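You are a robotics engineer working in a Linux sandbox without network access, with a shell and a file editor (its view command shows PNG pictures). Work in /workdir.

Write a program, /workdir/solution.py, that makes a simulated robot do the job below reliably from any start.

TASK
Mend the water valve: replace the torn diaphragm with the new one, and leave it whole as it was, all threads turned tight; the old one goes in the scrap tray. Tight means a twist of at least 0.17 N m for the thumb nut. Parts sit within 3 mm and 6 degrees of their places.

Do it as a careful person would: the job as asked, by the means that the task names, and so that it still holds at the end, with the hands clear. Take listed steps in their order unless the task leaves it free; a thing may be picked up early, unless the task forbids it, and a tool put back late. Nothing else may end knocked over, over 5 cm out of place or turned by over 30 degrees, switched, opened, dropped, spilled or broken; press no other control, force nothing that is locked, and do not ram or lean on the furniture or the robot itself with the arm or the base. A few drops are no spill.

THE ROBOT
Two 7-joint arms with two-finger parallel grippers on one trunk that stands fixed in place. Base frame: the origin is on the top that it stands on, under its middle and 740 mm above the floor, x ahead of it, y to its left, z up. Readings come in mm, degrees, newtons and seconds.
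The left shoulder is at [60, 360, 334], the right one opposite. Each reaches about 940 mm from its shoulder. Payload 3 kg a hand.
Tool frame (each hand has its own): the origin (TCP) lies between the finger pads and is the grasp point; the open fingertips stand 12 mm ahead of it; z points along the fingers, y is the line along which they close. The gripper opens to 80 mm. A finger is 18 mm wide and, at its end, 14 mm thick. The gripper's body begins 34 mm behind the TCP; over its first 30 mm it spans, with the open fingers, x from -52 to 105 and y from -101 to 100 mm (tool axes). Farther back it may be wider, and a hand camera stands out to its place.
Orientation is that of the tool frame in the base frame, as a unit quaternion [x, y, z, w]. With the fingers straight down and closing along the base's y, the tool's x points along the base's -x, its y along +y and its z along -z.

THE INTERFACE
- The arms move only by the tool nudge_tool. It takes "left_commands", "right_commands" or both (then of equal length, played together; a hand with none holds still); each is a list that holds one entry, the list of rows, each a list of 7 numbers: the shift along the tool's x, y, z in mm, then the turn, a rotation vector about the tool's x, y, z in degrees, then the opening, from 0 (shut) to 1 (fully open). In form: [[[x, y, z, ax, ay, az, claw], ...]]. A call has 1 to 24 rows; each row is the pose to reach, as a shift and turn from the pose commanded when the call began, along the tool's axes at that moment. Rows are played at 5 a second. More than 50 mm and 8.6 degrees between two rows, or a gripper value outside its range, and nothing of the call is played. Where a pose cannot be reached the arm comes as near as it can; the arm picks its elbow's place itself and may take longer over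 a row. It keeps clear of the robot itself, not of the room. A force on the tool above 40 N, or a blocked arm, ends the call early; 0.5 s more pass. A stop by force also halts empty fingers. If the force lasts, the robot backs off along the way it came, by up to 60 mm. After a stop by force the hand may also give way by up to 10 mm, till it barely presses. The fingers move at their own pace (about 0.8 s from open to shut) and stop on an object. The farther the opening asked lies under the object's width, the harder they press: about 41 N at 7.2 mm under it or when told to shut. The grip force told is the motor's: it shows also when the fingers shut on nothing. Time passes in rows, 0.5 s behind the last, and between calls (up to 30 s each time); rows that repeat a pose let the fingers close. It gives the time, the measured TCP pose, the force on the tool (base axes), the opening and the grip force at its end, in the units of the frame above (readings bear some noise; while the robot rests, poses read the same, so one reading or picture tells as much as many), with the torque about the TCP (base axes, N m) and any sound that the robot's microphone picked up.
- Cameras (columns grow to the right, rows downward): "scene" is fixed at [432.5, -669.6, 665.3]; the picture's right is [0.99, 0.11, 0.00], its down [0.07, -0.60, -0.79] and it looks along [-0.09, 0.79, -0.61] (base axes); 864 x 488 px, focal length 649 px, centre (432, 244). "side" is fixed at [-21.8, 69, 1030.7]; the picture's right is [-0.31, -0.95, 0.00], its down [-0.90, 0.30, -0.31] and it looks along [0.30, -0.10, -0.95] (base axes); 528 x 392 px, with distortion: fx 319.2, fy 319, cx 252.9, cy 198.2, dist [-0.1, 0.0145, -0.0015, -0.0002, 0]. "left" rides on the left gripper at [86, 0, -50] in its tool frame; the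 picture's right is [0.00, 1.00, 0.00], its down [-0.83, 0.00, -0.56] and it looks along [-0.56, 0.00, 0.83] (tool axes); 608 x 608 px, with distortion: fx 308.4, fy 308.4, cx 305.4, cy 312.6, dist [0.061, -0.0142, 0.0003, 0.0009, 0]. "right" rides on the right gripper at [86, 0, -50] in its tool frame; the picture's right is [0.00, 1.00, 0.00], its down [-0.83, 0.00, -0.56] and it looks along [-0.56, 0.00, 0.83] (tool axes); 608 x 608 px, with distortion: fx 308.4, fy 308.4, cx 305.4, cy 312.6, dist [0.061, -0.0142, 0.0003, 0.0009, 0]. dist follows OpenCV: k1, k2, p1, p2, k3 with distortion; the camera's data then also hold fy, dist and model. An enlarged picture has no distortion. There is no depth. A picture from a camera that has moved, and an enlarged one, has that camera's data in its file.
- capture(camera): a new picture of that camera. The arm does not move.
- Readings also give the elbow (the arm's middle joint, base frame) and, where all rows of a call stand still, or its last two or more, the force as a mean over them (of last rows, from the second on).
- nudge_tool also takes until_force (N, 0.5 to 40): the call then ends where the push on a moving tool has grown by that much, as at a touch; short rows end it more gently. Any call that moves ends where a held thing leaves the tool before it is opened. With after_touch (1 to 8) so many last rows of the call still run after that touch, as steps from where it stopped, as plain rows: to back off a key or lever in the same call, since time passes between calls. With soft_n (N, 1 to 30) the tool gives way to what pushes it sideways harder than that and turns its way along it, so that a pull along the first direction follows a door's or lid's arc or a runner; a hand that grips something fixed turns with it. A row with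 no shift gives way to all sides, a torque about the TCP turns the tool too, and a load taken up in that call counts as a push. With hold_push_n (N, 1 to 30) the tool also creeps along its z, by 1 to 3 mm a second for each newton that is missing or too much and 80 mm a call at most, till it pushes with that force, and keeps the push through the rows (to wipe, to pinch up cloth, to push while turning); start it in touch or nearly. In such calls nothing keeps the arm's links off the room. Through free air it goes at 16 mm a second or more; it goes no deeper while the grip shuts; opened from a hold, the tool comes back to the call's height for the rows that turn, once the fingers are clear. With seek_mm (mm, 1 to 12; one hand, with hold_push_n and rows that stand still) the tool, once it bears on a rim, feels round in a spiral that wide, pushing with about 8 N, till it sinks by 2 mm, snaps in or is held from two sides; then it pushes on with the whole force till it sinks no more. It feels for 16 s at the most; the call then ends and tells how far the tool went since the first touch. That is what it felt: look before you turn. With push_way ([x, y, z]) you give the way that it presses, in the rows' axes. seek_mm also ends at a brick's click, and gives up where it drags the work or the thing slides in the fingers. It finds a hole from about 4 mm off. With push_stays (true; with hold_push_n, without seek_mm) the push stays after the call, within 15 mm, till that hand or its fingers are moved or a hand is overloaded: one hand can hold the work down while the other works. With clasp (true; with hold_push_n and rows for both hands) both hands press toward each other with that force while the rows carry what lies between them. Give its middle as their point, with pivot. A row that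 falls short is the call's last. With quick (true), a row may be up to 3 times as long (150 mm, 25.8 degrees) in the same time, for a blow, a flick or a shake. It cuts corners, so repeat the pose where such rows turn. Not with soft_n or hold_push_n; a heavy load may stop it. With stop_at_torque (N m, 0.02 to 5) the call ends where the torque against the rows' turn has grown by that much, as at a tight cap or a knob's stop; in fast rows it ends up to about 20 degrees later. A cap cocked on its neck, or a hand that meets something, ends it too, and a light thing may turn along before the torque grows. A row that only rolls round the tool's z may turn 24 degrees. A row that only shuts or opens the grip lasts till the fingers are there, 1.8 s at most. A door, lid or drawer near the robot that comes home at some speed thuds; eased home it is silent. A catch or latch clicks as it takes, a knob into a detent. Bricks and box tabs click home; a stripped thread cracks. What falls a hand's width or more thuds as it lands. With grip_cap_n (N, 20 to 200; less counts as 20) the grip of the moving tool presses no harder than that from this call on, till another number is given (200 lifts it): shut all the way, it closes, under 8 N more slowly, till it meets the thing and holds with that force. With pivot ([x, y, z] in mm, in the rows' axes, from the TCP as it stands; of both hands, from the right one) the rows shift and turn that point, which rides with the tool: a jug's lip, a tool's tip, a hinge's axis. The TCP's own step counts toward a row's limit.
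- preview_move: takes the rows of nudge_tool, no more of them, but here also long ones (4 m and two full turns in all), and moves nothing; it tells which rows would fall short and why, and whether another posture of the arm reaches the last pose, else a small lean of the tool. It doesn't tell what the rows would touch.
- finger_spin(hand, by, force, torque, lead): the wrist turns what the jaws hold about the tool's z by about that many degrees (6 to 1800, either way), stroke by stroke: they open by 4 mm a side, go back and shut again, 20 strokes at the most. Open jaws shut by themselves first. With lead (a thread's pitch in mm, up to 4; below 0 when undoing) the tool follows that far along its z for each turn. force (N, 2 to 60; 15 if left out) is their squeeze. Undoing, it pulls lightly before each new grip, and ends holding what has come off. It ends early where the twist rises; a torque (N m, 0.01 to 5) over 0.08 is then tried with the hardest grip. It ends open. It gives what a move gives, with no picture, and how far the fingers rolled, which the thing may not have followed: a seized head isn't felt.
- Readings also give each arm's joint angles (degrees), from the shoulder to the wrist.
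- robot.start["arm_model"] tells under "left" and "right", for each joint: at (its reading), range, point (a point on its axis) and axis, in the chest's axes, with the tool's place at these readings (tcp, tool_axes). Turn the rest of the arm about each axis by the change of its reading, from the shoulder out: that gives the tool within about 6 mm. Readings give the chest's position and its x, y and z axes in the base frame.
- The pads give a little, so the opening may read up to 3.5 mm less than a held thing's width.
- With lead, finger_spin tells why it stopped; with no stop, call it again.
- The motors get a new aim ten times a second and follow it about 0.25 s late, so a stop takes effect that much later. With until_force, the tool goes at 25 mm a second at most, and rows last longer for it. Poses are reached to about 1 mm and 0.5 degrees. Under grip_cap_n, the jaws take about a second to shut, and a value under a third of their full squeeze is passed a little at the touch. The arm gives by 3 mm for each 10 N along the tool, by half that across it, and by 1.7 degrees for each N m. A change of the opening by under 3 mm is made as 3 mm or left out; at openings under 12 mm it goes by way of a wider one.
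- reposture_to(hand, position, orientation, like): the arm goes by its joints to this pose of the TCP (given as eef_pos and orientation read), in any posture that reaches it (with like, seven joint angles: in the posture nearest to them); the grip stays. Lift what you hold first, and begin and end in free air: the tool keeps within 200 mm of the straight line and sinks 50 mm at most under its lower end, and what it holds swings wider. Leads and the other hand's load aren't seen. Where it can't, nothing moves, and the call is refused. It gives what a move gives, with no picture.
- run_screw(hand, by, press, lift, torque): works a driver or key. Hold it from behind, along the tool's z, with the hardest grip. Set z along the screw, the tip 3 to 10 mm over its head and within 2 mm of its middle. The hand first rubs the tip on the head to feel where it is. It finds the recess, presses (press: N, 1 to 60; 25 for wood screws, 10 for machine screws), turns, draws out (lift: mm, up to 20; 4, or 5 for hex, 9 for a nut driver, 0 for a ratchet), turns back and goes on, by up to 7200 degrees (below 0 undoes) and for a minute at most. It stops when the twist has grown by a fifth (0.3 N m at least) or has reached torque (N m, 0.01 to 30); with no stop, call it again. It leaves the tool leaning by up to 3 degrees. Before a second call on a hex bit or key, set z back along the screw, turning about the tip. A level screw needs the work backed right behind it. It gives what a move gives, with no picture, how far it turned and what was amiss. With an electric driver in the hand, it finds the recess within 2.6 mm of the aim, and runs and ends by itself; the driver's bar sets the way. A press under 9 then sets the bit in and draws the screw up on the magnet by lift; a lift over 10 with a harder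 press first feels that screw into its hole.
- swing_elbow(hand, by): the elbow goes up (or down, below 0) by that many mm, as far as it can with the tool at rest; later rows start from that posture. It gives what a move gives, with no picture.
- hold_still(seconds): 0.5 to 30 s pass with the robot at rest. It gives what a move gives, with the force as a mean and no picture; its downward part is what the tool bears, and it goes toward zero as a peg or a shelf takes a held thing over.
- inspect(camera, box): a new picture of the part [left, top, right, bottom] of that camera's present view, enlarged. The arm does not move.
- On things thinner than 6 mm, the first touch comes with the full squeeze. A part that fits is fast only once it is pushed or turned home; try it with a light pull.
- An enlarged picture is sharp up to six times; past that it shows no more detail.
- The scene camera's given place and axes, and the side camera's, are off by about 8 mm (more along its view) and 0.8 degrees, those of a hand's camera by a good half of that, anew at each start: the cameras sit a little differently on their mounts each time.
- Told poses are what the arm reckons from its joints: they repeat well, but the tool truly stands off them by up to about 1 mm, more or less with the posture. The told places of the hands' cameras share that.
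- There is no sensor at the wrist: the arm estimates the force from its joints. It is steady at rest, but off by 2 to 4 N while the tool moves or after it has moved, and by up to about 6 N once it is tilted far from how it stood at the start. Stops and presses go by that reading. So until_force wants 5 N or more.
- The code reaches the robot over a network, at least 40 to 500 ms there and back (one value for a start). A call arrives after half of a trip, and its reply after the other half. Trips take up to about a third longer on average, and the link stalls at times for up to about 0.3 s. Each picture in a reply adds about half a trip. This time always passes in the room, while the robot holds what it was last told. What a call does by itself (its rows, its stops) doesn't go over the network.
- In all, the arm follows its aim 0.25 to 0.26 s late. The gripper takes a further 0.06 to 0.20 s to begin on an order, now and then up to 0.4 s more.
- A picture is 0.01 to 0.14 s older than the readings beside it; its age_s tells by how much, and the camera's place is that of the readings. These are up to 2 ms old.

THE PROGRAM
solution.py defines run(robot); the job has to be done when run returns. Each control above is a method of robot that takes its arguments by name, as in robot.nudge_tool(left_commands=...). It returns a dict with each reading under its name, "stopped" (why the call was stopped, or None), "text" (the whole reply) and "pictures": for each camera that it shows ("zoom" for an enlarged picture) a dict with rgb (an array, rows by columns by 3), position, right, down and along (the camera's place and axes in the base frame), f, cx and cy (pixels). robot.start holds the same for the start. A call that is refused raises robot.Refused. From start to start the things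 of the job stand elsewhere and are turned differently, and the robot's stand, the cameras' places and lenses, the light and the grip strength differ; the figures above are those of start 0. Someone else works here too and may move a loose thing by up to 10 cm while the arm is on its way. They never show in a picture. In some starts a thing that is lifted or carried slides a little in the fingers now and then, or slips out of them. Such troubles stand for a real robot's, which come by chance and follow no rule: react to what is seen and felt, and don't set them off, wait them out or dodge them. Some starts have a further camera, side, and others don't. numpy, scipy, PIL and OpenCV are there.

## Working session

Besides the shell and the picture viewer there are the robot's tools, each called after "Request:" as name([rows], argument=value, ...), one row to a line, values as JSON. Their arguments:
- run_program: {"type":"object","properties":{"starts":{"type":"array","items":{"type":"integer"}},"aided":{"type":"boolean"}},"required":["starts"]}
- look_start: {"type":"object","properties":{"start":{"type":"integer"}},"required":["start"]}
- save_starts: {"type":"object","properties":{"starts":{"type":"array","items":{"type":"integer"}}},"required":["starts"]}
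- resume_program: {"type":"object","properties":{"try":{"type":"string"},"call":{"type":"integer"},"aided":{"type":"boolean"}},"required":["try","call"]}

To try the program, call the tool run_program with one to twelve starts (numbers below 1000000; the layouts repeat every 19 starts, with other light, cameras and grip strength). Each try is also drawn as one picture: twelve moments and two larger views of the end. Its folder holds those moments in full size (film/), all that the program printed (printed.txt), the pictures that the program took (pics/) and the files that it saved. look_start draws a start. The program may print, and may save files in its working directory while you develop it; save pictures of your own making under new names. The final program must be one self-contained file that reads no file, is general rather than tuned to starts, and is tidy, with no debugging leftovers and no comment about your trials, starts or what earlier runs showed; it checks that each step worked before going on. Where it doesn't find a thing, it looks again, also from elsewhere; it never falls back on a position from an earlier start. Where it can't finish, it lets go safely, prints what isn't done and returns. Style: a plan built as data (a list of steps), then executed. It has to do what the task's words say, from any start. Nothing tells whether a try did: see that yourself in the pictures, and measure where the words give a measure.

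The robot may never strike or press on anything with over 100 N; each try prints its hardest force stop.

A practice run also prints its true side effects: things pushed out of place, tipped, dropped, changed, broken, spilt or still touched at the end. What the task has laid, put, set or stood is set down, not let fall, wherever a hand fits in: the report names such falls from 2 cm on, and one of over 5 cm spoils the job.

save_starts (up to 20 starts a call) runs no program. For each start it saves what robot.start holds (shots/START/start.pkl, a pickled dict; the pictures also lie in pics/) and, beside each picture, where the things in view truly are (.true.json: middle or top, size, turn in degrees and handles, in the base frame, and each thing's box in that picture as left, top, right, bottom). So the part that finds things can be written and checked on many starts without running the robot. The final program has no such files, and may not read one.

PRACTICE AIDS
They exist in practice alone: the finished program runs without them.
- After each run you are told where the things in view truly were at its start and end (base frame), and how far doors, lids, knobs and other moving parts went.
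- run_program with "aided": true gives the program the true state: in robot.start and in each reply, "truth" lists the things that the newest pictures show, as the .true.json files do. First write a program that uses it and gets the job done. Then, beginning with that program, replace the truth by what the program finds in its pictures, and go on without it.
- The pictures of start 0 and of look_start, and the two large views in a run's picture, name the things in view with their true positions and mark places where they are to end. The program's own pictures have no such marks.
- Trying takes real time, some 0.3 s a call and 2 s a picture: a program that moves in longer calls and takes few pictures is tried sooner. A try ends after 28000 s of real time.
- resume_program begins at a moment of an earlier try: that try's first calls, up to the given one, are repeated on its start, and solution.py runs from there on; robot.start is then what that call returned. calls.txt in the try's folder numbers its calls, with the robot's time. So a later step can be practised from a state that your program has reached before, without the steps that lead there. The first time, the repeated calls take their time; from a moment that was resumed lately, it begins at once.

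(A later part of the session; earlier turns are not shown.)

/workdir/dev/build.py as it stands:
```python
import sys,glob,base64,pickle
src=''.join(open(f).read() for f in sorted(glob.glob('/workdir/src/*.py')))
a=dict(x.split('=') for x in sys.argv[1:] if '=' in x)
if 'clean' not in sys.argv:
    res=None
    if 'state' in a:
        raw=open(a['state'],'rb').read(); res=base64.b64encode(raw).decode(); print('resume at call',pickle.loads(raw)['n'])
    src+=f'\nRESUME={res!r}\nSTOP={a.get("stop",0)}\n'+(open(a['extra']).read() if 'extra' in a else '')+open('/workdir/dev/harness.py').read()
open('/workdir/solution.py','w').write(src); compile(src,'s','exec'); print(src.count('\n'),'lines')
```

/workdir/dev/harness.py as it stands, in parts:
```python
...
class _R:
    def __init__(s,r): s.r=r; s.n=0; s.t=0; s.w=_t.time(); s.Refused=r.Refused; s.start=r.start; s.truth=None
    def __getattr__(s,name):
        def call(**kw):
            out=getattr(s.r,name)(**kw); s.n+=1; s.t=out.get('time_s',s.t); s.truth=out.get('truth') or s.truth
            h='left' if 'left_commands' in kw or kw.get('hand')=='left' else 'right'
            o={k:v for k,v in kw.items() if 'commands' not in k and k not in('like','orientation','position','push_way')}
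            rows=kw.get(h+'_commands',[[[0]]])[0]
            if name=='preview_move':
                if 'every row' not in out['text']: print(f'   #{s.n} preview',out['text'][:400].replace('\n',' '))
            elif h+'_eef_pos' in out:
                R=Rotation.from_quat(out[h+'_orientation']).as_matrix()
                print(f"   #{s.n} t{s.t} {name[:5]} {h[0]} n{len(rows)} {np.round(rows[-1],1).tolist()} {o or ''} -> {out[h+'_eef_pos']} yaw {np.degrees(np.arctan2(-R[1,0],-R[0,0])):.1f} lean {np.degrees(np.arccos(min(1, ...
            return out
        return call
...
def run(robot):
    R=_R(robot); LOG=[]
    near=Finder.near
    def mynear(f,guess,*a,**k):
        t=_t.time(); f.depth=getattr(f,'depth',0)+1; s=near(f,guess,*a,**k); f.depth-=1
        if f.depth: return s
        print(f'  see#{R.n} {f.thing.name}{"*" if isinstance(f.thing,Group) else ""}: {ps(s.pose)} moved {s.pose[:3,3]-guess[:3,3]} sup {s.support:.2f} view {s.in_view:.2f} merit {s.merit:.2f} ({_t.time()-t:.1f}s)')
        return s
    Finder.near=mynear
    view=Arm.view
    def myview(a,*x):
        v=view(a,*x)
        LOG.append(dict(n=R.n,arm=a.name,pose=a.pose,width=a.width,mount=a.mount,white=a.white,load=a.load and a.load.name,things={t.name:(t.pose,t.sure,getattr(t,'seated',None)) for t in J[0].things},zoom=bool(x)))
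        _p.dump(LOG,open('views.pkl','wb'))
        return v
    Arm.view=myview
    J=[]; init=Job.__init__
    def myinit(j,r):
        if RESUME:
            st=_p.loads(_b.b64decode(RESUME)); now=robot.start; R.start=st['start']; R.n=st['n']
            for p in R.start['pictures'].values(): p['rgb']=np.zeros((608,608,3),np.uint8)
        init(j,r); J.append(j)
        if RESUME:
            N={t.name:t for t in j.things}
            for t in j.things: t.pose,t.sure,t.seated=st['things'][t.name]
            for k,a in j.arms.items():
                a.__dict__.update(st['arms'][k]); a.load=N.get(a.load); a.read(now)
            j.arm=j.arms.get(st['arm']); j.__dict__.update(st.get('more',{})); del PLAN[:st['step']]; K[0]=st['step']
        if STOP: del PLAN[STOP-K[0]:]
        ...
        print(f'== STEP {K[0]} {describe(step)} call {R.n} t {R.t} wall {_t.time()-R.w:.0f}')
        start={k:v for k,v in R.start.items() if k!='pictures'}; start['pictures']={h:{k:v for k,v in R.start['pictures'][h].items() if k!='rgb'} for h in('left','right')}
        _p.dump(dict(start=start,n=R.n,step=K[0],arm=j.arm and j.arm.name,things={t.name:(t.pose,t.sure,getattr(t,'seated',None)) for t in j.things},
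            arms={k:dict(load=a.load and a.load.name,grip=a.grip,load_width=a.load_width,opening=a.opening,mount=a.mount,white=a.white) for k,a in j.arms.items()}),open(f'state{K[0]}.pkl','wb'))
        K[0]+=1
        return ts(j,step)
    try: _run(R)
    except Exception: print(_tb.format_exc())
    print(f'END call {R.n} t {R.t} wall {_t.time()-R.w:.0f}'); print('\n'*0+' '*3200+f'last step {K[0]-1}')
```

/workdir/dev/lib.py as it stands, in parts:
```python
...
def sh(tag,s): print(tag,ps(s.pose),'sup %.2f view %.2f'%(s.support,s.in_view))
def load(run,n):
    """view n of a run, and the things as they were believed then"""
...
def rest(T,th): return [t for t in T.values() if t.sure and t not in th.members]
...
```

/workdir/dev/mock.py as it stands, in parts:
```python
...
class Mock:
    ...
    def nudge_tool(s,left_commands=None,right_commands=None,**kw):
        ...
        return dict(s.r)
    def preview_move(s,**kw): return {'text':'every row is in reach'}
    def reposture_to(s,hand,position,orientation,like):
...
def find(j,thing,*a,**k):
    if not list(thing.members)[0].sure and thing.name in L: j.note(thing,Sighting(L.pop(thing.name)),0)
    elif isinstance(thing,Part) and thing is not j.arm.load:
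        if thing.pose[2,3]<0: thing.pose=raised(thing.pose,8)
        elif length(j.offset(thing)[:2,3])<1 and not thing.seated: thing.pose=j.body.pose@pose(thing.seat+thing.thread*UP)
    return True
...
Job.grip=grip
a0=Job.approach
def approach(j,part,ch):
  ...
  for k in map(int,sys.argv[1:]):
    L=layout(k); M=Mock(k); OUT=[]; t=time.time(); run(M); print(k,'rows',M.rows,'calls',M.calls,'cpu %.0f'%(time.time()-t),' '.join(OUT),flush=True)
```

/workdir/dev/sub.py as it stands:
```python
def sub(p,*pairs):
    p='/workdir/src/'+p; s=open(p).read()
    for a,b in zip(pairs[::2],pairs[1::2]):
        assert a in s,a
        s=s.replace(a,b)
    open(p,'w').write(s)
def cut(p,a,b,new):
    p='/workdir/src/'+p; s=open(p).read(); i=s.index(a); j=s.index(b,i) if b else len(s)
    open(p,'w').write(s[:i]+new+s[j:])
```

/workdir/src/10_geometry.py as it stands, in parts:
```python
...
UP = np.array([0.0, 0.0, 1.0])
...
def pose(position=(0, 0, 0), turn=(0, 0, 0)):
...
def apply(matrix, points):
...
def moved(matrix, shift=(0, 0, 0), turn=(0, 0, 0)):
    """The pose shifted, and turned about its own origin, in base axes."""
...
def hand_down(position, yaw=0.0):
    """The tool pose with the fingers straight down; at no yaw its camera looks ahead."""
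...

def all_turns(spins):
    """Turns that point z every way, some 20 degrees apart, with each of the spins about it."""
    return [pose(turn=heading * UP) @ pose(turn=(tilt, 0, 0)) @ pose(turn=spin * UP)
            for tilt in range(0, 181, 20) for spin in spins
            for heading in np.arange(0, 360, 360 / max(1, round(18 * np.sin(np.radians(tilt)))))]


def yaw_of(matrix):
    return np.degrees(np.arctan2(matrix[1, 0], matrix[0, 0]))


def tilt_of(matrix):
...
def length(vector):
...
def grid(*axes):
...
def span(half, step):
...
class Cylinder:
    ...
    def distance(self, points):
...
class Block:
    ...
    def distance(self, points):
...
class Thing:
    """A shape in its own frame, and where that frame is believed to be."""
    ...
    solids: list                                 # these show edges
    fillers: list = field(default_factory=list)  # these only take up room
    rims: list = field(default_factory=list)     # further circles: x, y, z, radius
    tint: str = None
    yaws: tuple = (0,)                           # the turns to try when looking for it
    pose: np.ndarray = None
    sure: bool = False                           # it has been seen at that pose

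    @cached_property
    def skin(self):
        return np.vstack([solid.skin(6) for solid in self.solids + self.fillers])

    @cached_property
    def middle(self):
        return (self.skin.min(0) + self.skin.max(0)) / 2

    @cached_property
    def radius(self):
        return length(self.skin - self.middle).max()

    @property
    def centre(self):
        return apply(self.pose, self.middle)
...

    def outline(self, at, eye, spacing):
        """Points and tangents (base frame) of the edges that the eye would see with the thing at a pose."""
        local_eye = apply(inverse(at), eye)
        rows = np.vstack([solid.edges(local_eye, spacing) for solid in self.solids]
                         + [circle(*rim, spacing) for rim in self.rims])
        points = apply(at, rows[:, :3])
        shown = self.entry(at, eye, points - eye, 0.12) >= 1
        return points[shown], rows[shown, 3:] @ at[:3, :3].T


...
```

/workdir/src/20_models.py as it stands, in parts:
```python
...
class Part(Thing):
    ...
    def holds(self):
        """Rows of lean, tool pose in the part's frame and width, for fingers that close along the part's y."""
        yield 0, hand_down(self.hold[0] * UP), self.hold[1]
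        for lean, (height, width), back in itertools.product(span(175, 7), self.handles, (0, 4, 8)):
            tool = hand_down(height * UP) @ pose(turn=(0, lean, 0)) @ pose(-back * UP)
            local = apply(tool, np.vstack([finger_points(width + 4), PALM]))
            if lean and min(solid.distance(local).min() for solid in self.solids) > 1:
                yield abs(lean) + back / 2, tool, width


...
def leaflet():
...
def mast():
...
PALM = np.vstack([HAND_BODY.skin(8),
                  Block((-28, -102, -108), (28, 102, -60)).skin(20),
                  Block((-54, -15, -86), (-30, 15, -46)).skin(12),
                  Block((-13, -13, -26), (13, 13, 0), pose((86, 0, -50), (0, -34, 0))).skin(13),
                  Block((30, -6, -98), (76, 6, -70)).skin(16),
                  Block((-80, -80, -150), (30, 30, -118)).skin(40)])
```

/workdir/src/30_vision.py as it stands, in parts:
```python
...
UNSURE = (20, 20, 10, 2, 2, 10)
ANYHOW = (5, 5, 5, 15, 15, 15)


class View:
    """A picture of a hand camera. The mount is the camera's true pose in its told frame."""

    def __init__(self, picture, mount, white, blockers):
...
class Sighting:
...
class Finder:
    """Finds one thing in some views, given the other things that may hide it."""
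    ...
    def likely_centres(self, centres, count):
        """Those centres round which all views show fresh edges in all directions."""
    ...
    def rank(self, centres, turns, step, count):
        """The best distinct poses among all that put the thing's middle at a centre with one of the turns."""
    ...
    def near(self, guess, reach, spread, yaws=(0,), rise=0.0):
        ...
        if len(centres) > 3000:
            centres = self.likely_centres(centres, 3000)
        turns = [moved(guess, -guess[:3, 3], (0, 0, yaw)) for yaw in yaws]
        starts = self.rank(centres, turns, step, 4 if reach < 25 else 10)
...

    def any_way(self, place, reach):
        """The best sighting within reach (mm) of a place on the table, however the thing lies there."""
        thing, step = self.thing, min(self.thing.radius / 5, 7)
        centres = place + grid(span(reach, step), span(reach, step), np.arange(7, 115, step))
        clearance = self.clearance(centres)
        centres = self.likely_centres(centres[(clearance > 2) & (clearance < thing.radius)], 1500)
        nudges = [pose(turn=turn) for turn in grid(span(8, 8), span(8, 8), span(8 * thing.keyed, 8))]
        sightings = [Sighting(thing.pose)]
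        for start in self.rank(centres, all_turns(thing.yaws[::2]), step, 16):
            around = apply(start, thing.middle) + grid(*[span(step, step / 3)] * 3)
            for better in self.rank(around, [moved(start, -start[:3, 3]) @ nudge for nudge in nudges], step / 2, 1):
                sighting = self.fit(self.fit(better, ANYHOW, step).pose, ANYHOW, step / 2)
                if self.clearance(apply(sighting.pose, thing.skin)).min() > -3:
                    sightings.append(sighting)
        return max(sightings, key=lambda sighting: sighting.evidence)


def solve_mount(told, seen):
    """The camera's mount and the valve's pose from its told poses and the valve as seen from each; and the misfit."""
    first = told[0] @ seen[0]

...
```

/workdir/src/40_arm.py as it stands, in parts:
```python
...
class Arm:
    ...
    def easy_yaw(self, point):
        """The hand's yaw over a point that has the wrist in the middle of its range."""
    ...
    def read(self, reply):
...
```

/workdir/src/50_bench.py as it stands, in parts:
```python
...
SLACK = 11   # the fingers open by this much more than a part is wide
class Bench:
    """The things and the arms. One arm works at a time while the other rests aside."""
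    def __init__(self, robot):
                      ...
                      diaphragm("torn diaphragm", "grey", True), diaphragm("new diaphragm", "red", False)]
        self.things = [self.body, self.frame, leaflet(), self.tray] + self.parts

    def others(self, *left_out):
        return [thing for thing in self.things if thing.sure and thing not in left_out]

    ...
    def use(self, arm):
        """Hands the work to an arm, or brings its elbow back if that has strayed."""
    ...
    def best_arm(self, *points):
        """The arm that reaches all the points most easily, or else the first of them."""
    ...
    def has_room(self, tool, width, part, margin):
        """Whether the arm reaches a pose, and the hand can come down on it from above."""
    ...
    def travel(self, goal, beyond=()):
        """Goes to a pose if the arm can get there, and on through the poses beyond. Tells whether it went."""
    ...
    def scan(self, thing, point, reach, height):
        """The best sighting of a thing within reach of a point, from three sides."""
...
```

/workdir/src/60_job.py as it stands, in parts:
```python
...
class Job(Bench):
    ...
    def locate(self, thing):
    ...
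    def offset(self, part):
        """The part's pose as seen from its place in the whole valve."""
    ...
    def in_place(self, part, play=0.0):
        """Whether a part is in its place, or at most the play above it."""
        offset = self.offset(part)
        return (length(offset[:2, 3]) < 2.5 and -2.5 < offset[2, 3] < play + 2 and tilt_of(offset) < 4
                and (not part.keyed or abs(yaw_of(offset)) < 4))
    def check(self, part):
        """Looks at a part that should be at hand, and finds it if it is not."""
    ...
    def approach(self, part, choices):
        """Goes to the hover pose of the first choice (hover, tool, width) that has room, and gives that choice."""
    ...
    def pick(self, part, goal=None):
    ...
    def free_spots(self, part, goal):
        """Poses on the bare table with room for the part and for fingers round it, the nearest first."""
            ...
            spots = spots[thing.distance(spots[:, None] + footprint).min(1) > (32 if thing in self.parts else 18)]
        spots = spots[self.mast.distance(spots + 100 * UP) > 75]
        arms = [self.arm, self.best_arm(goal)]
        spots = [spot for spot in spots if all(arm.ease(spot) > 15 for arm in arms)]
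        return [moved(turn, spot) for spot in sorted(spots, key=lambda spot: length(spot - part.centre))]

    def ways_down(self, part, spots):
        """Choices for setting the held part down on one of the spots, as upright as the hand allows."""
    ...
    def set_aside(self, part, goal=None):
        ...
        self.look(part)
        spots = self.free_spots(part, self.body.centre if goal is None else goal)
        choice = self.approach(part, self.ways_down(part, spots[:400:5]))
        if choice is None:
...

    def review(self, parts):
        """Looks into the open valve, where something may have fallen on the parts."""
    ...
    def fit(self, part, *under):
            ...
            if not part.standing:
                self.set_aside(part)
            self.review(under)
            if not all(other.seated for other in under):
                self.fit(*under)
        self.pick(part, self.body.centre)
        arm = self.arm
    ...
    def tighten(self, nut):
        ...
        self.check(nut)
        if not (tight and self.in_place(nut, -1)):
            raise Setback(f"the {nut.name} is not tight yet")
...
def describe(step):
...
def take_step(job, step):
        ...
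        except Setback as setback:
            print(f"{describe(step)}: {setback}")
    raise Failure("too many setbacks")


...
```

```bash
cd /workdir && cat > dev/e.py <<'E'
exec(open('/workdir/dev/sub.py').read())
cut('60_job.py','    def review(','        self.pick(part, self.body.centre)','''    def review(self, part, *under):
        """Looks at the uppermost part in the open valve, on which something may have fallen."""
        self.use(self.best_arm(self.body.centre))
        self.travel(hand_down(self.body.pose[:3, 3] + 80 * UP, self.arm.easy_yaw(self.body.centre)))
        self.check(part)
        if not part.seated:
            self.fit(part, *under)
        self.disturbed = False

    def fit(self, part, *under):
        """Puts a part in its place, on the parts that must lie under it (the uppermost first)."""
        if self.arm.load is not part:
            self.locate(part)
            if part.seated:
                return
            if not part.standing:
                self.set_aside(part)
            if under and self.disturbed:
                self.review(*under)
''')
sub('60_job.py','''            self.set_aside(part)
            self.review(under)
''','''            self.set_aside(part)
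''','self.in_place(nut, -1)','self.in_place(nut)','play + 2 and','play + 2.5 and',
'''            print(f"{describe(step)}: {setback}")
''','''            print(f"{describe(step)}: {setback}")
            job.disturbed = True
''')
sub('50_bench.py','''self.tray] + self.parts
''','''self.tray] + self.parts
        self.taken = []         # spots where something was felt that should not be there
        self.disturbed = False  # a mishap may have shifted the parts in the open valve
''')
sub('../dev/harness.py',"""            out=getattr(s.r,name)(**kw); s.n+=1;""","""            drop=name=='nudge_tool' and s.drop(kw)
            out=drop or getattr(s.r,name)(**kw); s.n+=1;""",
"""    def __getattr__(s,name):""","""    def drop(s,kw):
        a=s.J[0].arm; key=a and a.name+'_commands'
        if not(DROPS and a and a.load and key in kw and len(kw)==1): return None
        rows=np.array(kw[key][0]); left=DROPS.get(a.load.name,0)
        if length(rows[-1,:3])<60 or left<=0 or s.rng.random()>.6: return None
        DROPS[a.load.name]-=1; k=s.rng.integers(1,len(rows)); rows=rows[:k+2]; rows[k-1:,6]=min(1,(a.width+14)/80); print('INJECT',a.load.name,k,'of',len(kw[key][0]))
        s.r.nudge_tool(**{key:[rows.tolist()]}); s.n+=1
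        return s.r.nudge_tool(**{key:[[[0]*7]]})
    def __getattr__(s,name):""",
"s.truth=None","s.truth=None; s.rng=np.random.default_rng(SEED+int(abs(sum(r.start['left_eef_pos']))*10))",
"    J=[]; init","    J=R.J=[]; init",
"zoom=bool(x)))","zoom=bool(x),truth=R.truth,squash=a.load and a.load.squash))",
"""    view=Arm.view
""","""    scan=Bench.scan
    def myscan(j,thing,point,reach,height):
        t=_t.time(); k=len(LOG); s=scan(j,thing,point,reach,height); c=apply(s.pose,thing.middle)
        tr=[(np.round(x['centre']).tolist(),x.get('tilt')) for x in R.truth or [] if thing.name.split()[-1] in x['name'] and (thing.name.split()[-1]!='diaphragm' or thing.name==x['name'])]
        print(f"SCAN {thing.name}|{[e['n'] for e in LOG[k:]]}|{np.round(point).tolist()}|{reach}| -> {np.round(c)} tilt {tilt_of(s.pose):.0f} merit {s.merit:.2f} truth {min(tr,key=lambda x:length(x[0]-c),default=None)} ({_t.time()-t:.0f}s)")
        return s
    Bench.scan=myscan
    view=Arm.view
""",
"            j.arm=j.arms.get","            j.arm=j.arms.get",
"+f'last step {K[0]-1}')","+f'last step {K[0]-1}'*0)",
"print('\\n'*0+' '*3200","print('\\n'*3200")
sub('../dev/build.py','\\nSTOP=','\\nSEED={a.get("seed",0)}\\nDROPS=dict.fromkeys(["first nut","second nut","cover","push plate","torn diaphragm","new diaphragm"],{a.get("drops",0)})\\nSTOP=')
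sub('../dev/mock.py',"    def preview_move","    def finger_spin(s,**kw): return dict(s.r,stopped='rose to the torque')\n    def preview_move",
"""a0=Job.approach""","""r0=Arm.roll
def roll(a,angle,*x):
    J_=JJ[0]
    d=min(J_.things[2].distance(apply(a.pose@pose(turn=t*UP),PALM)).min() for t in np.linspace(0,angle,15)) if J_.things[2].sure else min(LF.distance(apply(a.pose@pose(turn=t*UP),PALM)).min() for t in np.linspace(0,angle,15))
    D.append(d); return r0(a,angle,*x)
Arm.roll=roll
i0=Job.__init__
def init(j,r): i0(j,r); JJ[:]=[j]
Job.__init__=init; JJ=[]
a0=Job.approach""",
"M=Mock(k); OUT=[];","M=Mock(k); OUT=[]; D=[]; LF=leaflet(); LF.pose=L['leaflet'];","'cpu %.0f'%(time.time()-t)","'cpu %.0f gap %.0f'%(time.time()-t,min(D))",
"and not thing.seated: thing.pose","and j.offset(thing)[2,3]<thing.thread-2 and j.offset(thing)[2,3]>thing.thread-4: thing.pose")
E
python dev/e.py && python dev/build.py drops=1 && (python dev/mock.py 0 1 2 3 4 5 6 7 8 > /tmp/m1 & python dev/mock.py 9 10 11 12 13 14 15 16 17 18 > /tmp/m2; wait; cat /tmp/m1 /tmp/m2 | grep -v mended | sed -E 's/ [a-z]+ ?[a-z]*:/ /g' | cut -c1-420)
```

```text
1593 lines
0 rows 2195 calls 276 cpu 7 gap 109 r(230,-3)y180 r(328,-0)y178 r(230,101)y180 r(232,180)y139 r(230,49)y180 r(364,-108)y-180 r(230,49)y180 r(328,72)y150 l(230,49)y180 l(247,-142)y-175 r(151,239)y135 LEAN7 r(230,49)y180 LEAN7 r(328,72)y150 r(230,49)y-180 r(364,-108)y180 r(230,49)y180 r(328,0)y180 r(230,-3)y180 r(230,-3)y180 r(232,180)y135 r(230,101)y180 r(230,101)y180 r(230,-3)y180
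1 rows 2282 calls 281 cpu 7 gap 127 r(280,47)y180 r(280,-36)y146 r(280,151)y180 r(280,228)y121 r(280,99)y180 r(400,96)y-180 r(280,99)y180 r(172,96)y-0 l(280,99)y180 l(220,-168)y-175 r(113,212)y120 LEAN7 r(280,99)y180 LEAN7 r(172,96)y-0 r(280,99)y180 r(400,96)y180 r(280,99)y180 r(280,-36)y135 r(280,47)y180 r(280,47)y180 r(280,228)y135 r(280,151)y180 r(280,151)y180 r(280,47)y180
2 rows 2314 calls 283 cpu 7 gap 128 r(280,-3)y180 r(304,-84)y142 r(280,101)y180 r(280,180)y134 r(280,49)y180 r(400,48)y180 r(280,49)y180 r(172,48)y150 l(280,49)y180 l(239,-185)y178 r(233,245)y180 r(280,49)y180 r(172,48)y150 r(280,49)y180 r(400,48)y180 r(280,49)y180 l(304,-84)y-30 l(280,-3)y180 l(280,-3)y180 r(280,180)y135 r(280,101)y180 r(280,101)y180 r(280,-3)y180
3 rows 2313 calls 283 cpu 7 gap 82 r(280,47)y180 r(280,-36)y146 r(280,151)y180 r(292,228)y121 r(280,99)y180 r(160,132)y180 r(280,99)y180 r(388,48)y-15 l(280,99)y180 l(195,-171)y-173 r(245,291)y180 r(280,99)y180 r(388,48)y-15 r(280,99)y-180 r(160,132)y180 r(280,99)y180 r(280,-36)y135 r(280,47)y180 r(280,47)y180 r(292,228)y30 r(280,151)y-180 r(280,151)y180 r(280,47)y180
4 rows 2254 calls 279 cpu 8 gap 72 r(280,47)y-180 r(280,-36)y146 r(280,151)y-180 r(244,228)y61 r(280,99)y-180 r(160,132)y180 r(280,99)y-180 r(172,12)y180 l(280,99)y-180 l(168,-157)y-179 r(289,294)y180 r(280,99)y-180 r(172,12)y180 r(280,99)y-180 r(160,132)y180 r(280,99)y-180 r(280,-36)y135 r(280,47)y180 r(280,47)y-180 r(244,228)y150 r(280,151)y-180 r(280,151)y-180 r(280,47)y-180
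5 rows 2494 calls 288 cpu 8 gap 36 r(230,-3)y180 r(232,180)y133 r(230,101)y180 r(256,228)y4 r(230,49)y180 r(232,336)y-180 r(230,49)y180 r(472,-132)y-30 l(230,49)y180 l(321,-196)y-177 r(135,194)y135 r(230,49)y180 r(472,-132)y-30 r(230,49)y180 r(232,336)y180 r(230,49)y180 r(232,180)y135 r(230,-3)y180 r(230,-3)y180 r(256,228)y-0 r(230,101)y180 r(230,101)y180 r(230,-3)y180
6 rows 2214 calls 276 cpu 6 gap 184 l(280,-153)y180 l(280,-240)y-133 l(280,-49)y180 l(280,36)y-143 l(280,-101)y180 l(400,-96)y180 l(280,-101)y180 l(172,-96)y-0 l(280,-101)y180 l(347,-333)y-177 l(377,75)y0 l(280,-101)y180 l(172,-96)y-0 l(280,-101)y180 l(400,-96)y180 l(280,-101)y180 l(280,-240)y-135 l(280,-153)y180 l(280,-153)y180 l(280,36)y-135 l(280,-49)y180 l(280,-49)y180 l(280,-153)y180
7 rows 2290 calls 282 cpu 7 gap 116 l(280,-103)y180 l(280,-180)y-131 l(280,1)y180 l(280,84)y-34 l(280,-51)y180 l(160,-96)y180 l(280,-51)y180 l(388,-48)y-165 l(280,-51)y180 l(250,-309)y179 r(375,160)y180 r(280,-51)y180 l(388,-48)y-165 l(280,-51)y180 l(160,-96)y180 l(280,-51)y180 l(280,-180)y-135 l(280,-103)y180 l(280,-103)y180 r(280,84)y135 r(280,1)y-180 r(280,1)y180 l(280,-103)y180
8 rows 2266 calls 280 cpu 6 gap 165 r(280,47)y180 r(280,-36)y146 r(280,151)y180 r(268,228)y121 r(280,99)y180 r(400,96)y180 r(280,99)y180 r(172,96)y-0 l(280,99)y180 l(182,-178)y-175 r(327,279)y180 r(280,99)y180 r(172,96)y-0 r(280,99)y180 r(400,96)y180 r(280,99)y180 r(280,-36)y135 r(280,47)y180 r(280,47)y180 r(268,228)y150 r(280,151)y180 r(280,151)y180 r(280,47)y180
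fit  the new diaphragm has to be gripped anew
fit  the new diaphragm has to be gripped anew
fit  the new diaphragm has to be gripped anew
fit  the new diaphragm has to be gripped anew
fit  the new diaphragm has to be gripped anew
fit  the new diaphragm has to be gripped anew
fit  the new diaphragm has to be gripped anew
fit  the new diaphragm has to be gripped anew
fit  the new diaphragm has to be gripped anew
fit  the new diaphragm has to be gripped anew
Stopped: too many setbacks. Not  fit new diaphragm; fit push plate; fit cover; fit first nut; tighten first nut; fit second nut; tighten second nut; tighten first nut; check scrap torn diaphragm; withdraw.
9 rows 1924 calls 234 cpu 16 gap 95 l(280,-53)y180 l(280,-132)y-128 r(280,51)y180 r(280,132)y146 r(280,-1)y180 r(376,-156)y-180 r(280,-1)y180 r(388,-0)y30 l(280,-1)y180 l(180,-189)y-172 r(115,102)y180 LEAN14 NONE r(113,108)y180 LEAN14 r(113,108)y180 LEAN14 NONE r(113,108)y180 LEAN14 r(113,108)y180 LEAN14 NONE r(113,108)y180 LEAN14 r(113,108)y180 LEAN14 NONE r(113,108)y180 LEAN14 r(113,108)y180 LEAN14 NONE r(113,108)y
fit  the new diaphragm has to be gripped anew
10 rows 2507 calls 300 cpu 8 gap 80 l(280,-53)y180 l(280,-132)y-38 r(280,51)y180 r(280,132)y146 r(280,-1)y180 r(160,36)y180 r(280,-1)y180 r(388,0)y-30 l(280,-1)y180 l(243,-272)y180 r(71,139)y-165 LEAN14 NONE r(89,144)y-165 LEAN14 r(88,144)y-165 LEAN7 r(280,-1)y-180 LEAN7 r(388,0)y-30 r(280,-1)y180 r(160,36)y180 r(280,-1)y180 l(280,-132)y-135 l(280,-53)y180 l(280,-53)y180 r(280,132)y135 r(280,51)y180 r(280,51)y180 l(2
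fit  the new diaphragm has to be gripped anew
fit  the new diaphragm has to be gripped anew
fit  the new diaphragm has to be gripped anew
fit  the new diaphragm has to be gripped anew
fit  the new diaphragm has to be gripped anew
fit  the new diaphragm has to be gripped anew
fit  the new diaphragm has to be gripped anew
fit  the new diaphragm has to be gripped anew
fit  the new diaphragm has to be gripped anew
fit  the new diaphragm has to be gripped anew
Stopped: too many setbacks. Not  fit new diaphragm; fit push plate; fit cover; fit first nut; tighten first nut; fit second nut; tighten second nut; tighten first nut; check scrap torn diaphragm; withdraw.
11 rows 1810 calls 229 cpu 14 gap 154 r(230,-3)y180 r(280,-84)y148 r(230,101)y180 r(232,180)y139 r(230,49)y180 r(340,48)y180 r(230,49)y180 r(328,168)y180 l(230,49)y180 l(257,-247)y179 r(86,126)y-165 LEAN14 NONE r(89,120)y-165 LEAN14 r(89,120)y-165 LEAN14 NONE r(89,120)y-165 LEAN14 r(89,120)y-165 LEAN14 NONE r(89,120)y-165 LEAN14 r(89,120)y-165 LEAN14 NONE r(89,120)y-165 LEAN14 r(89,120)y-165 LEAN14 NONE r(89,120)y-16
12 rows 2324 calls 281 cpu 7 gap 95 l(280,-103)y180 l(280,-180)y-131 l(280,1)y180 l(280,84)y-35 l(280,-51)y180 l(160,-12)y-180 l(280,-51)y180 l(388,-84)y-45 l(280,-51)y180 l(213,-289)y166 r(304,180)y180 r(280,-51)y180 l(388,-84)y-45 l(280,-51)y180 l(160,-12)y180 l(280,-51)y180 l(280,-180)y-135 l(280,-103)y180 l(280,-103)y180 r(280,84)y135 r(280,1)y-180 r(280,1)y180 l(280,-103)y180
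fit  the new diaphragm has to be gripped anew
13 rows 2348 calls 290 cpu 8 gap 99 l(280,-103)y180 l(280,-180)y-131 l(280,1)y180 l(280,84)y-35 l(280,-51)y180 l(160,-168)y180 l(280,-51)y180 l(388,12)y-15 l(280,-51)y180 l(324,-292)y178 l(137,-42)y15 LEAN14 NONE l(161,-36)y15 LEAN14 l(160,-36)y180 l(280,-51)y180 l(388,12)y-15 l(280,-51)y180 l(160,-168)y180 l(280,-51)y180 l(280,-180)y-135 l(280,-103)y180 l(280,-103)y180 r(280,84)y135 r(280,1)y180 r(280,1)y180 l(280,-
14 rows 2362 calls 286 cpu 7 gap 114 l(280,-53)y180 l(280,-132)y-38 r(280,51)y180 r(280,132)y146 r(280,-1)y180 r(400,72)y180 r(280,-1)y180 r(172,-0)y150 l(280,-1)y180 l(262,-253)y-172 r(282,280)y180 r(280,-1)y-180 r(172,0)y150 r(280,-1)y180 r(400,72)y180 r(280,-1)y180 l(280,-132)y-135 l(280,-53)y180 l(280,-53)y180 r(280,132)y135 r(280,51)y180 r(280,51)y180 l(280,-53)y180
15 rows 2404 calls 286 cpu 7 gap 112 l(280,-103)y180 l(256,-180)y-56 l(280,1)y180 l(280,84)y-35 l(280,-51)y180 l(160,-0)y180 l(280,-51)y180 l(388,-48)y30 l(280,-51)y180 l(332,-261)y178 l(359,115)y0 l(280,-51)y180 l(388,-48)y30 l(280,-51)y180 r(160,-0)y180 r(280,-51)y180 l(256,-180)y-60 l(280,-103)y180 l(280,-103)y180 r(280,84)y135 r(280,1)y-180 r(280,1)y180 l(280,-103)y180
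16 rows 2433 calls 288 cpu 7 gap 134 l(280,-53)y180 l(280,-132)y-38 r(280,51)y180 r(184,48)y-4 r(280,-1)y180 r(400,0)y-180 r(280,-1)y180 r(172,-24)y150 l(280,-1)y180 l(378,-268)y179 r(271,179)y180 r(280,-1)y180 l(172,-24)y-150 l(280,-1)y180 l(400,0)y180 l(280,-1)y180 l(280,-132)y-135 l(280,-53)y180 l(280,-53)y180 r(184,48)y180 LEAN7 r(280,51)y120 LEAN7 r(280,51)y180 l(280,-53)y180
   !! unreachable left [260.48 -39.73  96.88] [ 39.51 147.45  -9.85]
17 rows 2209 calls 277 cpu 7 gap 47 l(280,-103)y180 l(280,-180)y-131 l(280,1)y180 l(280,84)y-35 l(280,-51)y180 l(160,-132)y180 l(280,-51)y180 l(232,-216)y180 l(280,-51)y180 l(376,-255)y-179 l(107,-23)y180 LEAN28 l(277,-49)y-30 LEAN28 l(232,-216)y180 l(280,-51)y180 l(160,-132)y180 l(280,-51)y180 l(280,-180)y-135 l(280,-103)y180 l(280,-103)y180 r(280,84)y135 r(280,1)y-180 r(280,1)y180 l(280,-103)y180
18 rows 2431 calls 290 cpu 7 gap 60 l(280,-53)y180 l(280,-132)y-38 r(280,51)y180 r(280,132)y146 r(280,-1)y180 r(160,36)y-180 r(280,-1)y180 r(352,132)y-0 l(280,-1)y180 l(235,-288)y-174 r(241,277)y180 r(280,-1)y-180 r(352,132)y-0 r(280,-1)y180 r(160,36)y180 r(280,-1)y180 l(280,-132)y-135 l(280,-53)y180 l(280,-53)y180 r(280,132)y135 r(280,51)y180 r(280,51)y180 l(280,-53)y180
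```

```bash
cd /workdir && cat > dev/e.py <<'E'
exec(open('/workdir/dev/sub.py').read())
sub('20_models.py','for solid in self.solids) > 1:','for solid in self.solids) > 1.8:')
sub('60_job.py','''        spots = spots[self.mast.distance(spots + 100 * UP) > 75]
''','',
'''        return [moved(turn, spot) for spot in sorted(spots, key=lambda spot: length(spot - part.centre))]
''','''        spots = [moved(turn, spot) for spot in sorted(spots, key=lambda spot: length(spot - part.centre))[:400:5]]
        height, width = part.hold
        return [spot for spot in spots
                if any(self.has_room(spot @ hand_down(height * UP, yaw), width + SLACK, part, 20) for yaw in (0, 180, 135, -135))]
''','''        spots = self.free_spots(part, self.body.centre if goal is None else goal)
        choice = self.approach(part, self.ways_down(part, spots[:400:5]))''','''        spots = self.free_spots(part, self.body.centre if goal is None else goal)
        choice = self.approach(part, self.ways_down(part, spots))''')
E
python dev/e.py; cat > dev/t.py <<'E'
exec(open('/workdir/dev/lib.py').read())
ns=[e['n'] for e in pickle.load(open('runs/010_start4/views.pkl','rb'))][6:11:2]
vs=[load('010_start4',n)[0] for n in ns]; v,T=load('010_start4',49)
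for x in vs: x.mount=v.mount
for name in ('first nut','cover'):
    th=T[name]; f=Finder(th,vs,rest(T,th)); t=time.time(); s=f.any_way(th.centre*(1,1,0)+(30,20,0),130); sh(name,s); print(time.time()-t)
E
python dev/t.py & python dev/mock.py 9 10 11 13 17 | grep -v mended | sed -E 's/.*torn//' | cut -c1-200; wait
```

```text
 :l(180,-189)y-172 new d:r(116,102)y180 LEAN14 new d:r(282,-1)y180 LEAN14 push :r(208,144)y180 push :r(280,-1)y180 cover:l(376,-156)y180 cover:l(280,-1)y180 first:l(280,-132)y-135 first:l(280,-53)y180
 :l(243,-272)y180 new d:r(72,140)y-165 LEAN14 new d:r(282,-1)y180 LEAN14 push :r(388,120)y180 push :r(280,-1)y180 cover:r(160,36)y180 cover:r(280,-1)y180 first:l(280,-132)y-135 first:l(280,-53)y180 fi
 :l(257,-247)y179 new d:r(87,127)y-165 LEAN14 new d:r(232,49)y-180 LEAN14 push :r(316,-84)y180 push :r(230,49)y180 cover:r(340,108)y180 cover:r(230,49)y180 first:r(328,0)y180 first:r(230,-3)y180 first
 :l(324,-292)y178 new d:l(138,-41)y15 LEAN14 new d:l(278,-51)y180 LEAN14 push :l(364,84)y-0 push :l(280,-51)y180 cover:l(160,-168)y180 cover:l(280,-51)y180 first:l(280,-180)y-135 first:l(280,-103)y180
   !! unreachable left [260.48 -39.73  96.88] [ 39.51 147.45  -9.85]
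 :l(376,-255)y-179 new d:l(107,-23)y180 LEAN28 new d:l(277,-49)y-30 LEAN28 push :l(232,-240)y180 push :l(280,-51)y180 cover:l(160,-132)y180 cover:l(280,-51)y180 first:l(280,-180)y-135 first:l(280,-103
first nut [279.87  48.19  51.55] [ 1.32 -0.03 -0.12] sup 0.75 view 0.99
6.810106992721558
cover [327.75 100.32  68.16] [ 56.17 -91.37 -41.12] sup 0.13 view 0.87
55.67876410484314
```

```bash
cd /workdir && cat > dev/e.py <<'E'
exec(open('/workdir/dev/sub.py').read())
cut('30_vision.py','    def any_way(','\n\ndef solve_mount','''    def any_way(self, place, reach):
        """The best sighting within reach (mm) of a place on the table, however the part lies there.

        Its round core is found first, and then its turn about the core's axis.
        """
        part, core = self.thing, Finder(self.thing.core, self.views, self.others)
        step = core.thing.radius / 5.5
        centres = place + grid(span(reach, step), span(reach, step), np.arange(7, 115, step))
        clearance = self.clearance(centres)
        centres = core.likely_centres(centres[(clearance > -3) & (clearance < core.thing.radius)], 4000)
        nudges = [pose(turn=turn) for turn in grid(span(8, 8), span(8, 8), [0])]
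        sightings = [Sighting(part.pose)]
        for start in core.rank(centres, ALL_WAYS, step, 16):
            around = apply(start, part.middle) + grid(*[span(step, step / 3)] * 3)
            for at in core.rank(around, [turn_only(start) @ nudge for nudge in nudges], step / 2, 1):
                at = core.fit(at, ANYHOW, step).pose
                spins = [turn_only(at) @ pose(turn=yaw * UP) for yaw in part.yaws]
                sightings += [self.fit(spun, ANYHOW, step / 2) for spun in self.rank(apply(at, [part.middle]), spins, step / 2, 1)]
        return max(sightings, key=lambda seen: seen.evidence * (self.clearance(apply(seen.pose, part.skin)).min() > -5))
''')
sub('30_vision.py','[moved(guess, -guess[:3, 3], (0, 0, yaw)) for yaw in yaws]','[pose(turn=yaw * UP) @ turn_only(guess) for yaw in yaws]')
cut('10_geometry.py','def all_turns','def yaw_of','''def turn_only(matrix):
    return moved(matrix, -matrix[:3, 3])


''')
sub('30_vision.py','ANYHOW = (5, 5, 5, 15, 15, 15)\n','''ANYHOW = (5, 5, 5, 15, 15, 15)

# Turns that point z every way, some 20 degrees apart.
ALL_WAYS = [pose(turn=heading * UP) @ pose(turn=(tilt, 0, 0)) for tilt in range(0, 181, 20)
            for heading in np.arange(0, 360, 360 / max(1, round(18 * np.sin(np.radians(tilt)))))]
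''')
sub('20_models.py','''    def outline(self, at, eye, spacing):
        return super''','''    @cached_property
    def core(self):
        return Thing(self.name, [solid for solid in self.solids if solid.y == 0],
                     rims=[rim for rim in self.rims if rim[1] == 0], tint=self.tint)

    def outline(self, at, eye, spacing):
        return super''')
E
python dev/e.py; python dev/t.py
```

```text
first nut [279.9   47.96  51.54] [ -0.2   -1.41 179.96] sup 0.74 view 0.99
10.888224601745605
cover [279.81 100.18  46.55] [  -0.15    1.68 -179.92] sup 0.86 view 0.86
17.486092805862427
```

```bash
cd /workdir && python dev/build.py drops=1
```

```text
1605 lines
```

Request:
run_program(starts=[2,6,10,17,0,5,9,13], aided=true)

```text
start 2: the program ran to its end; ended at 1237 s after 706 calls; force stops 0; side effects: none; picture: runs/014_start2/film.png
truly, at the start (base frame, mm): new diaphragm middle [233.0, 245.0, 8.0], turned -116.0 degrees; valve cover middle [280.0, 49.0, 65.0], turned -90.0 degrees; thumb nut middle [280.0, 101.0, 67.0], turned -90.0 degrees; thumb nut middle [280.0, -3.0, 66.0], turned -90.0 degrees; cal scrap top [239.0, -185.0, 4.0], turned -77.0 degrees; leaflet middle [592.0, -71.0, 133.0], turned -81.0 degrees; water valve body middle [280.0, 50.0, 35.0], turned -90.0 degrees
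truly, at the end (base frame, mm): new diaphragm middle [279.0, 49.0, 50.0], turned 137.0 degrees; push plate middle [280.0, 49.0, 70.0], turned -90.0 degrees; valve cover middle [280.0, 48.0, 65.0], turned -90.0 degrees; thumb nut middle [280.0, 101.0, 67.0], turned -112.0 degrees; thumb nut middle [279.0, -3.0, 66.0], turned 93.0 degrees; torn diaphragm middle [234.0, -196.0, 12.0], turned 133.0 degrees; cal scrap top [239.0, -185.0, 4.0], turned -77.0 degrees

start 6: the program ran to its end; ended at 287 s after 157 calls; force stops 0; side effects: none; picture: runs/014_start6/film.png
truly, at the start (base frame, mm): new diaphragm middle [377.0, 75.0, 8.0], turned 13.0 degrees; valve cover middle [280.0, -101.0, 65.0], turned -90.0 degrees; thumb nut middle [280.0, -49.0, 67.0], turned -90.0 degrees; thumb nut middle [280.0, -153.0, 66.0], turned -90.0 degrees; cal scrap top [347.0, -333.0, 4.0], turned -87.0 degrees; leaflet middle [627.0, -137.0, 133.0], turned -92.0 degrees; scrap tray middle [347.0, -333.0, 11.0], turned -87.0 degrees; water valve body middle [280.0, -100.0, 35.0], turned -90.0 degrees
truly, at the end (base frame, mm): new diaphragm middle [377.0, 75.0, 8.0], turned 13.0 degrees; push plate middle [280.0, -101.0, 70.0], turned -90.0 degrees; valve cover middle [280.0, -101.0, 65.0], turned -90.0 degrees; thumb nut middle [280.0, -49.0, 67.0], turned -90.0 degrees; thumb nut middle [314.0, -252.0, 12.0], turned -43.0 degrees; cal scrap top [346.0, -333.0, 4.0], turned -87.0 degrees; scrap tray middle [346.0, -333.0, 11.0], turned -87.0 degrees

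start 10: the program ran to its end; ended at 262 s after 112 calls; force stops 0; side effects: none; picture: runs/014_start10/film.png
truly, at the start (base frame, mm): new diaphragm middle [70.0, 139.0, 8.0], turned 53.0 degrees; push plate middle [280.0, -1.0, 70.0], turned -90.0 degrees; valve cover middle [280.0, -1.0, 65.0], turned -90.0 degrees; thumb nut middle [280.0, 51.0, 67.0], turned -90.0 degrees; thumb nut middle [280.0, -53.0, 66.0], turned -90.0 degrees; cal scrap top [243.0, -272.0, 4.0], turned -105.0 degrees; leaflet middle [543.0, 30.0, 133.0], turned -107.0 degrees; scrap tray middle [243.0, -272.0, 11.0], turned -105.0 degrees; water valve body middle [280.0, 0.0, 35.0], turned -90.0 degrees
truly, at the end (base frame, mm): new diaphragm middle [70.0, 139.0, 8.0], turned 53.0 degrees; push plate middle [280.0, -1.0, 70.0], turned -90.0 degrees; valve cover middle [280.0, -1.0, 65.0], turned -90.0 degrees; thumb nut middle [280.0, 51.0, 67.0], turned -90.0 degrees; thumb nut middle [271.0, -72.0, 17.0], turned -142.0 degrees; cal scrap top [243.0, -272.0, 4.0], turned -105.0 degrees; scrap tray middle [243.0, -272.0, 11.0], turned -105.0 degrees

start 17: the program ran to its end; ended at 215 s after 105 calls; force stops 0; side effects: none; picture: runs/014_start17/film.png
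truly, at the start (base frame, mm): new diaphragm middle [103.0, -23.0, 8.0], turned 102.0 degrees; push plate middle [280.0, -51.0, 70.0], turned -90.0 degrees; valve cover middle [280.0, -51.0, 65.0], turned -90.0 degrees; thumb nut middle [280.0, 1.0, 67.0], turned -90.0 degrees; thumb nut middle [280.0, -103.0, 66.0], turned -90.0 degrees; cal scrap top [376.0, -255.0, 4.0], turned -74.0 degrees; leaflet middle [466.0, 61.0, 133.0], turned -86.0 degrees; scrap tray middle [376.0, -255.0, 11.0], turned -74.0 degrees; water valve body middle [280.0, -50.0, 35.0], turned -90.0 degrees
truly, at the end (base frame, mm): new diaphragm middle [103.0, -23.0, 8.0], turned 102.0 degrees; push plate middle [280.0, -50.0, 70.0], turned -90.0 degrees; valve cover middle [280.0, -50.0, 65.0], turned -90.0 degrees; thumb nut middle [280.0, 2.0, 66.0], turned -90.0 degrees; thumb nut middle [282.0, -164.0, 11.0], turned -112.0 degrees; cal scrap top [376.0, -255.0, 4.0], turned -74.0 degrees; scrap tray middle [376.0, -255.0, 11.0], turned -74.0 degrees

start 0: the program ran to its end; ended at 234 s after 111 calls; force stops 0; side effects: none; picture: runs/014_start0/film.png
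truly, at the start (base frame, mm): new diaphragm middle [151.0, 239.0, 8.0], turned 88.0 degrees; push plate middle [230.0, 49.0, 70.0], turned -90.0 degrees; valve cover middle [230.0, 49.0, 65.0], turned -90.0 degrees; thumb nut middle [230.0, 101.0, 67.0], turned -90.0 degrees; thumb nut middle [230.0, -3.0, 66.0], turned -90.0 degrees; cal scrap top [247.0, -142.0, 4.0], turned -85.0 degrees; leaflet middle [501.0, 68.0, 133.0], turned -79.0 degrees
truly, at the end (base frame, mm): new diaphragm middle [151.0, 239.0, 8.0], turned 88.0 degrees; push plate middle [230.0, 49.0, 70.0], turned -90.0 degrees; valve cover middle [230.0, 49.0, 65.0], turned -90.0 degrees; thumb nut middle [230.0, 101.0, 67.0], turned -90.0 degrees; thumb nut middle [264.0, -4.0, 21.0], turned -135.0 degrees; cal scrap top [247.0, -142.0, 4.0], turned -85.0 degrees

start 5: the program ran to its end; ended at 1513 s after 769 calls; force stops 0; side effects: none; picture: runs/014_start5/film.png
truly, at the start (base frame, mm): new diaphragm middle [135.0, 194.0, 8.0], turned -103.0 degrees; push plate middle [230.0, 49.0, 70.0], turned -90.0 degrees; valve cover middle [230.0, 49.0, 65.0], turned -90.0 degrees; thumb nut middle [230.0, 101.0, 67.0], turned -90.0 degrees; thumb nut middle [230.0, -3.0, 66.0], turned -90.0 degrees; cal scrap top [321.0, -196.0, 4.0], turned -117.0 degrees; leaflet middle [406.0, 162.0, 133.0], turned -89.0 degrees; scrap tray middle [321.0, -196.0, 11.0], turned -117.0 degrees; water valve body middle [230.0, 50.0, 35.0], turned -90.0 degrees
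truly, at the end (base frame, mm): new diaphragm middle [231.0, 51.0, 50.0], turned -133.0 degrees; push plate middle [231.0, 52.0, 70.0], turned -93.0 degrees; valve cover middle [231.0, 51.0, 65.0], turned -90.0 degrees; thumb nut middle [230.0, 103.0, 66.0], turned -104.0 degrees; thumb nut middle [230.0, -1.0, 67.0], turned -118.0 degrees; torn diaphragm middle [318.0, -196.0, 12.0], turned -84.0 degrees; cal scrap top [322.0, -196.0, 4.0], turned -117.0 degrees

start 9: the program ran to its end; ended at 386 s after 162 calls; force stops 0; side effects: none; picture: runs/014_start9/film.png
truly, at the start (base frame, mm): new diaphragm middle [114.0, 102.0, 8.0], turned 137.0 degrees; valve cover middle [280.0, -1.0, 65.0], turned -90.0 degrees; thumb nut middle [280.0, 51.0, 67.0], turned -90.0 degrees; thumb nut middle [280.0, -53.0, 66.0], turned -90.0 degrees; cal scrap top [180.0, -189.0, 4.0], turned -112.0 degrees; leaflet middle [541.0, 8.0, 133.0], turned -77.0 degrees; water valve body middle [280.0, 0.0, 35.0], turned -90.0 degrees
truly, at the end (base frame, mm): new diaphragm middle [114.0, 102.0, 8.0], turned 137.0 degrees; push plate middle [280.0, 0.0, 70.0], turned -90.0 degrees; valve cover middle [280.0, 1.0, 65.0], turned -90.0 degrees; thumb nut middle [250.0, 57.0, 18.0], turned -131.0 degrees; thumb nut middle [279.0, -133.0, 14.0], turned 143.0 degrees; cal scrap top [180.0, -189.0, 4.0], turned -112.0 degrees

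start 13: the program ran to its end; ended at 465 s after 189 calls; force stops 0; side effects: none; picture: runs/014_start13/film.png
truly, at the start (base frame, mm): new diaphragm middle [136.0, -42.0, 8.0], turned -135.0 degrees; push plate middle [280.0, -51.0, 70.0], turned -90.0 degrees; valve cover middle [280.0, -51.0, 65.0], turned -90.0 degrees; thumb nut middle [280.0, 1.0, 67.0], turned -90.0 degrees; thumb nut middle [280.0, -103.0, 66.0], turned -90.0 degrees; cal scrap top [324.0, -292.0, 4.0], turned -62.0 degrees; leaflet middle [540.0, 50.0, 133.0], turned -94.0 degrees; scrap tray middle [324.0, -292.0, 11.0], turned -62.0 degrees
truly, at the end (base frame, mm): new diaphragm middle [136.0, -42.0, 8.0], turned -135.0 degrees; push plate middle [280.0, -49.0, 70.0], turned -90.0 degrees; valve cover middle [280.0, -49.0, 65.0], turned -90.0 degrees; thumb nut middle [316.0, 15.0, 17.0], turned 143.0 degrees; thumb nut middle [280.0, -180.0, 14.0], turned -36.0 degrees; cal scrap top [324.0, -292.0, 4.0], turned -62.0 degrees; scrap tray middle [324.0, -292.0, 11.0], turned -62.0 degrees
```

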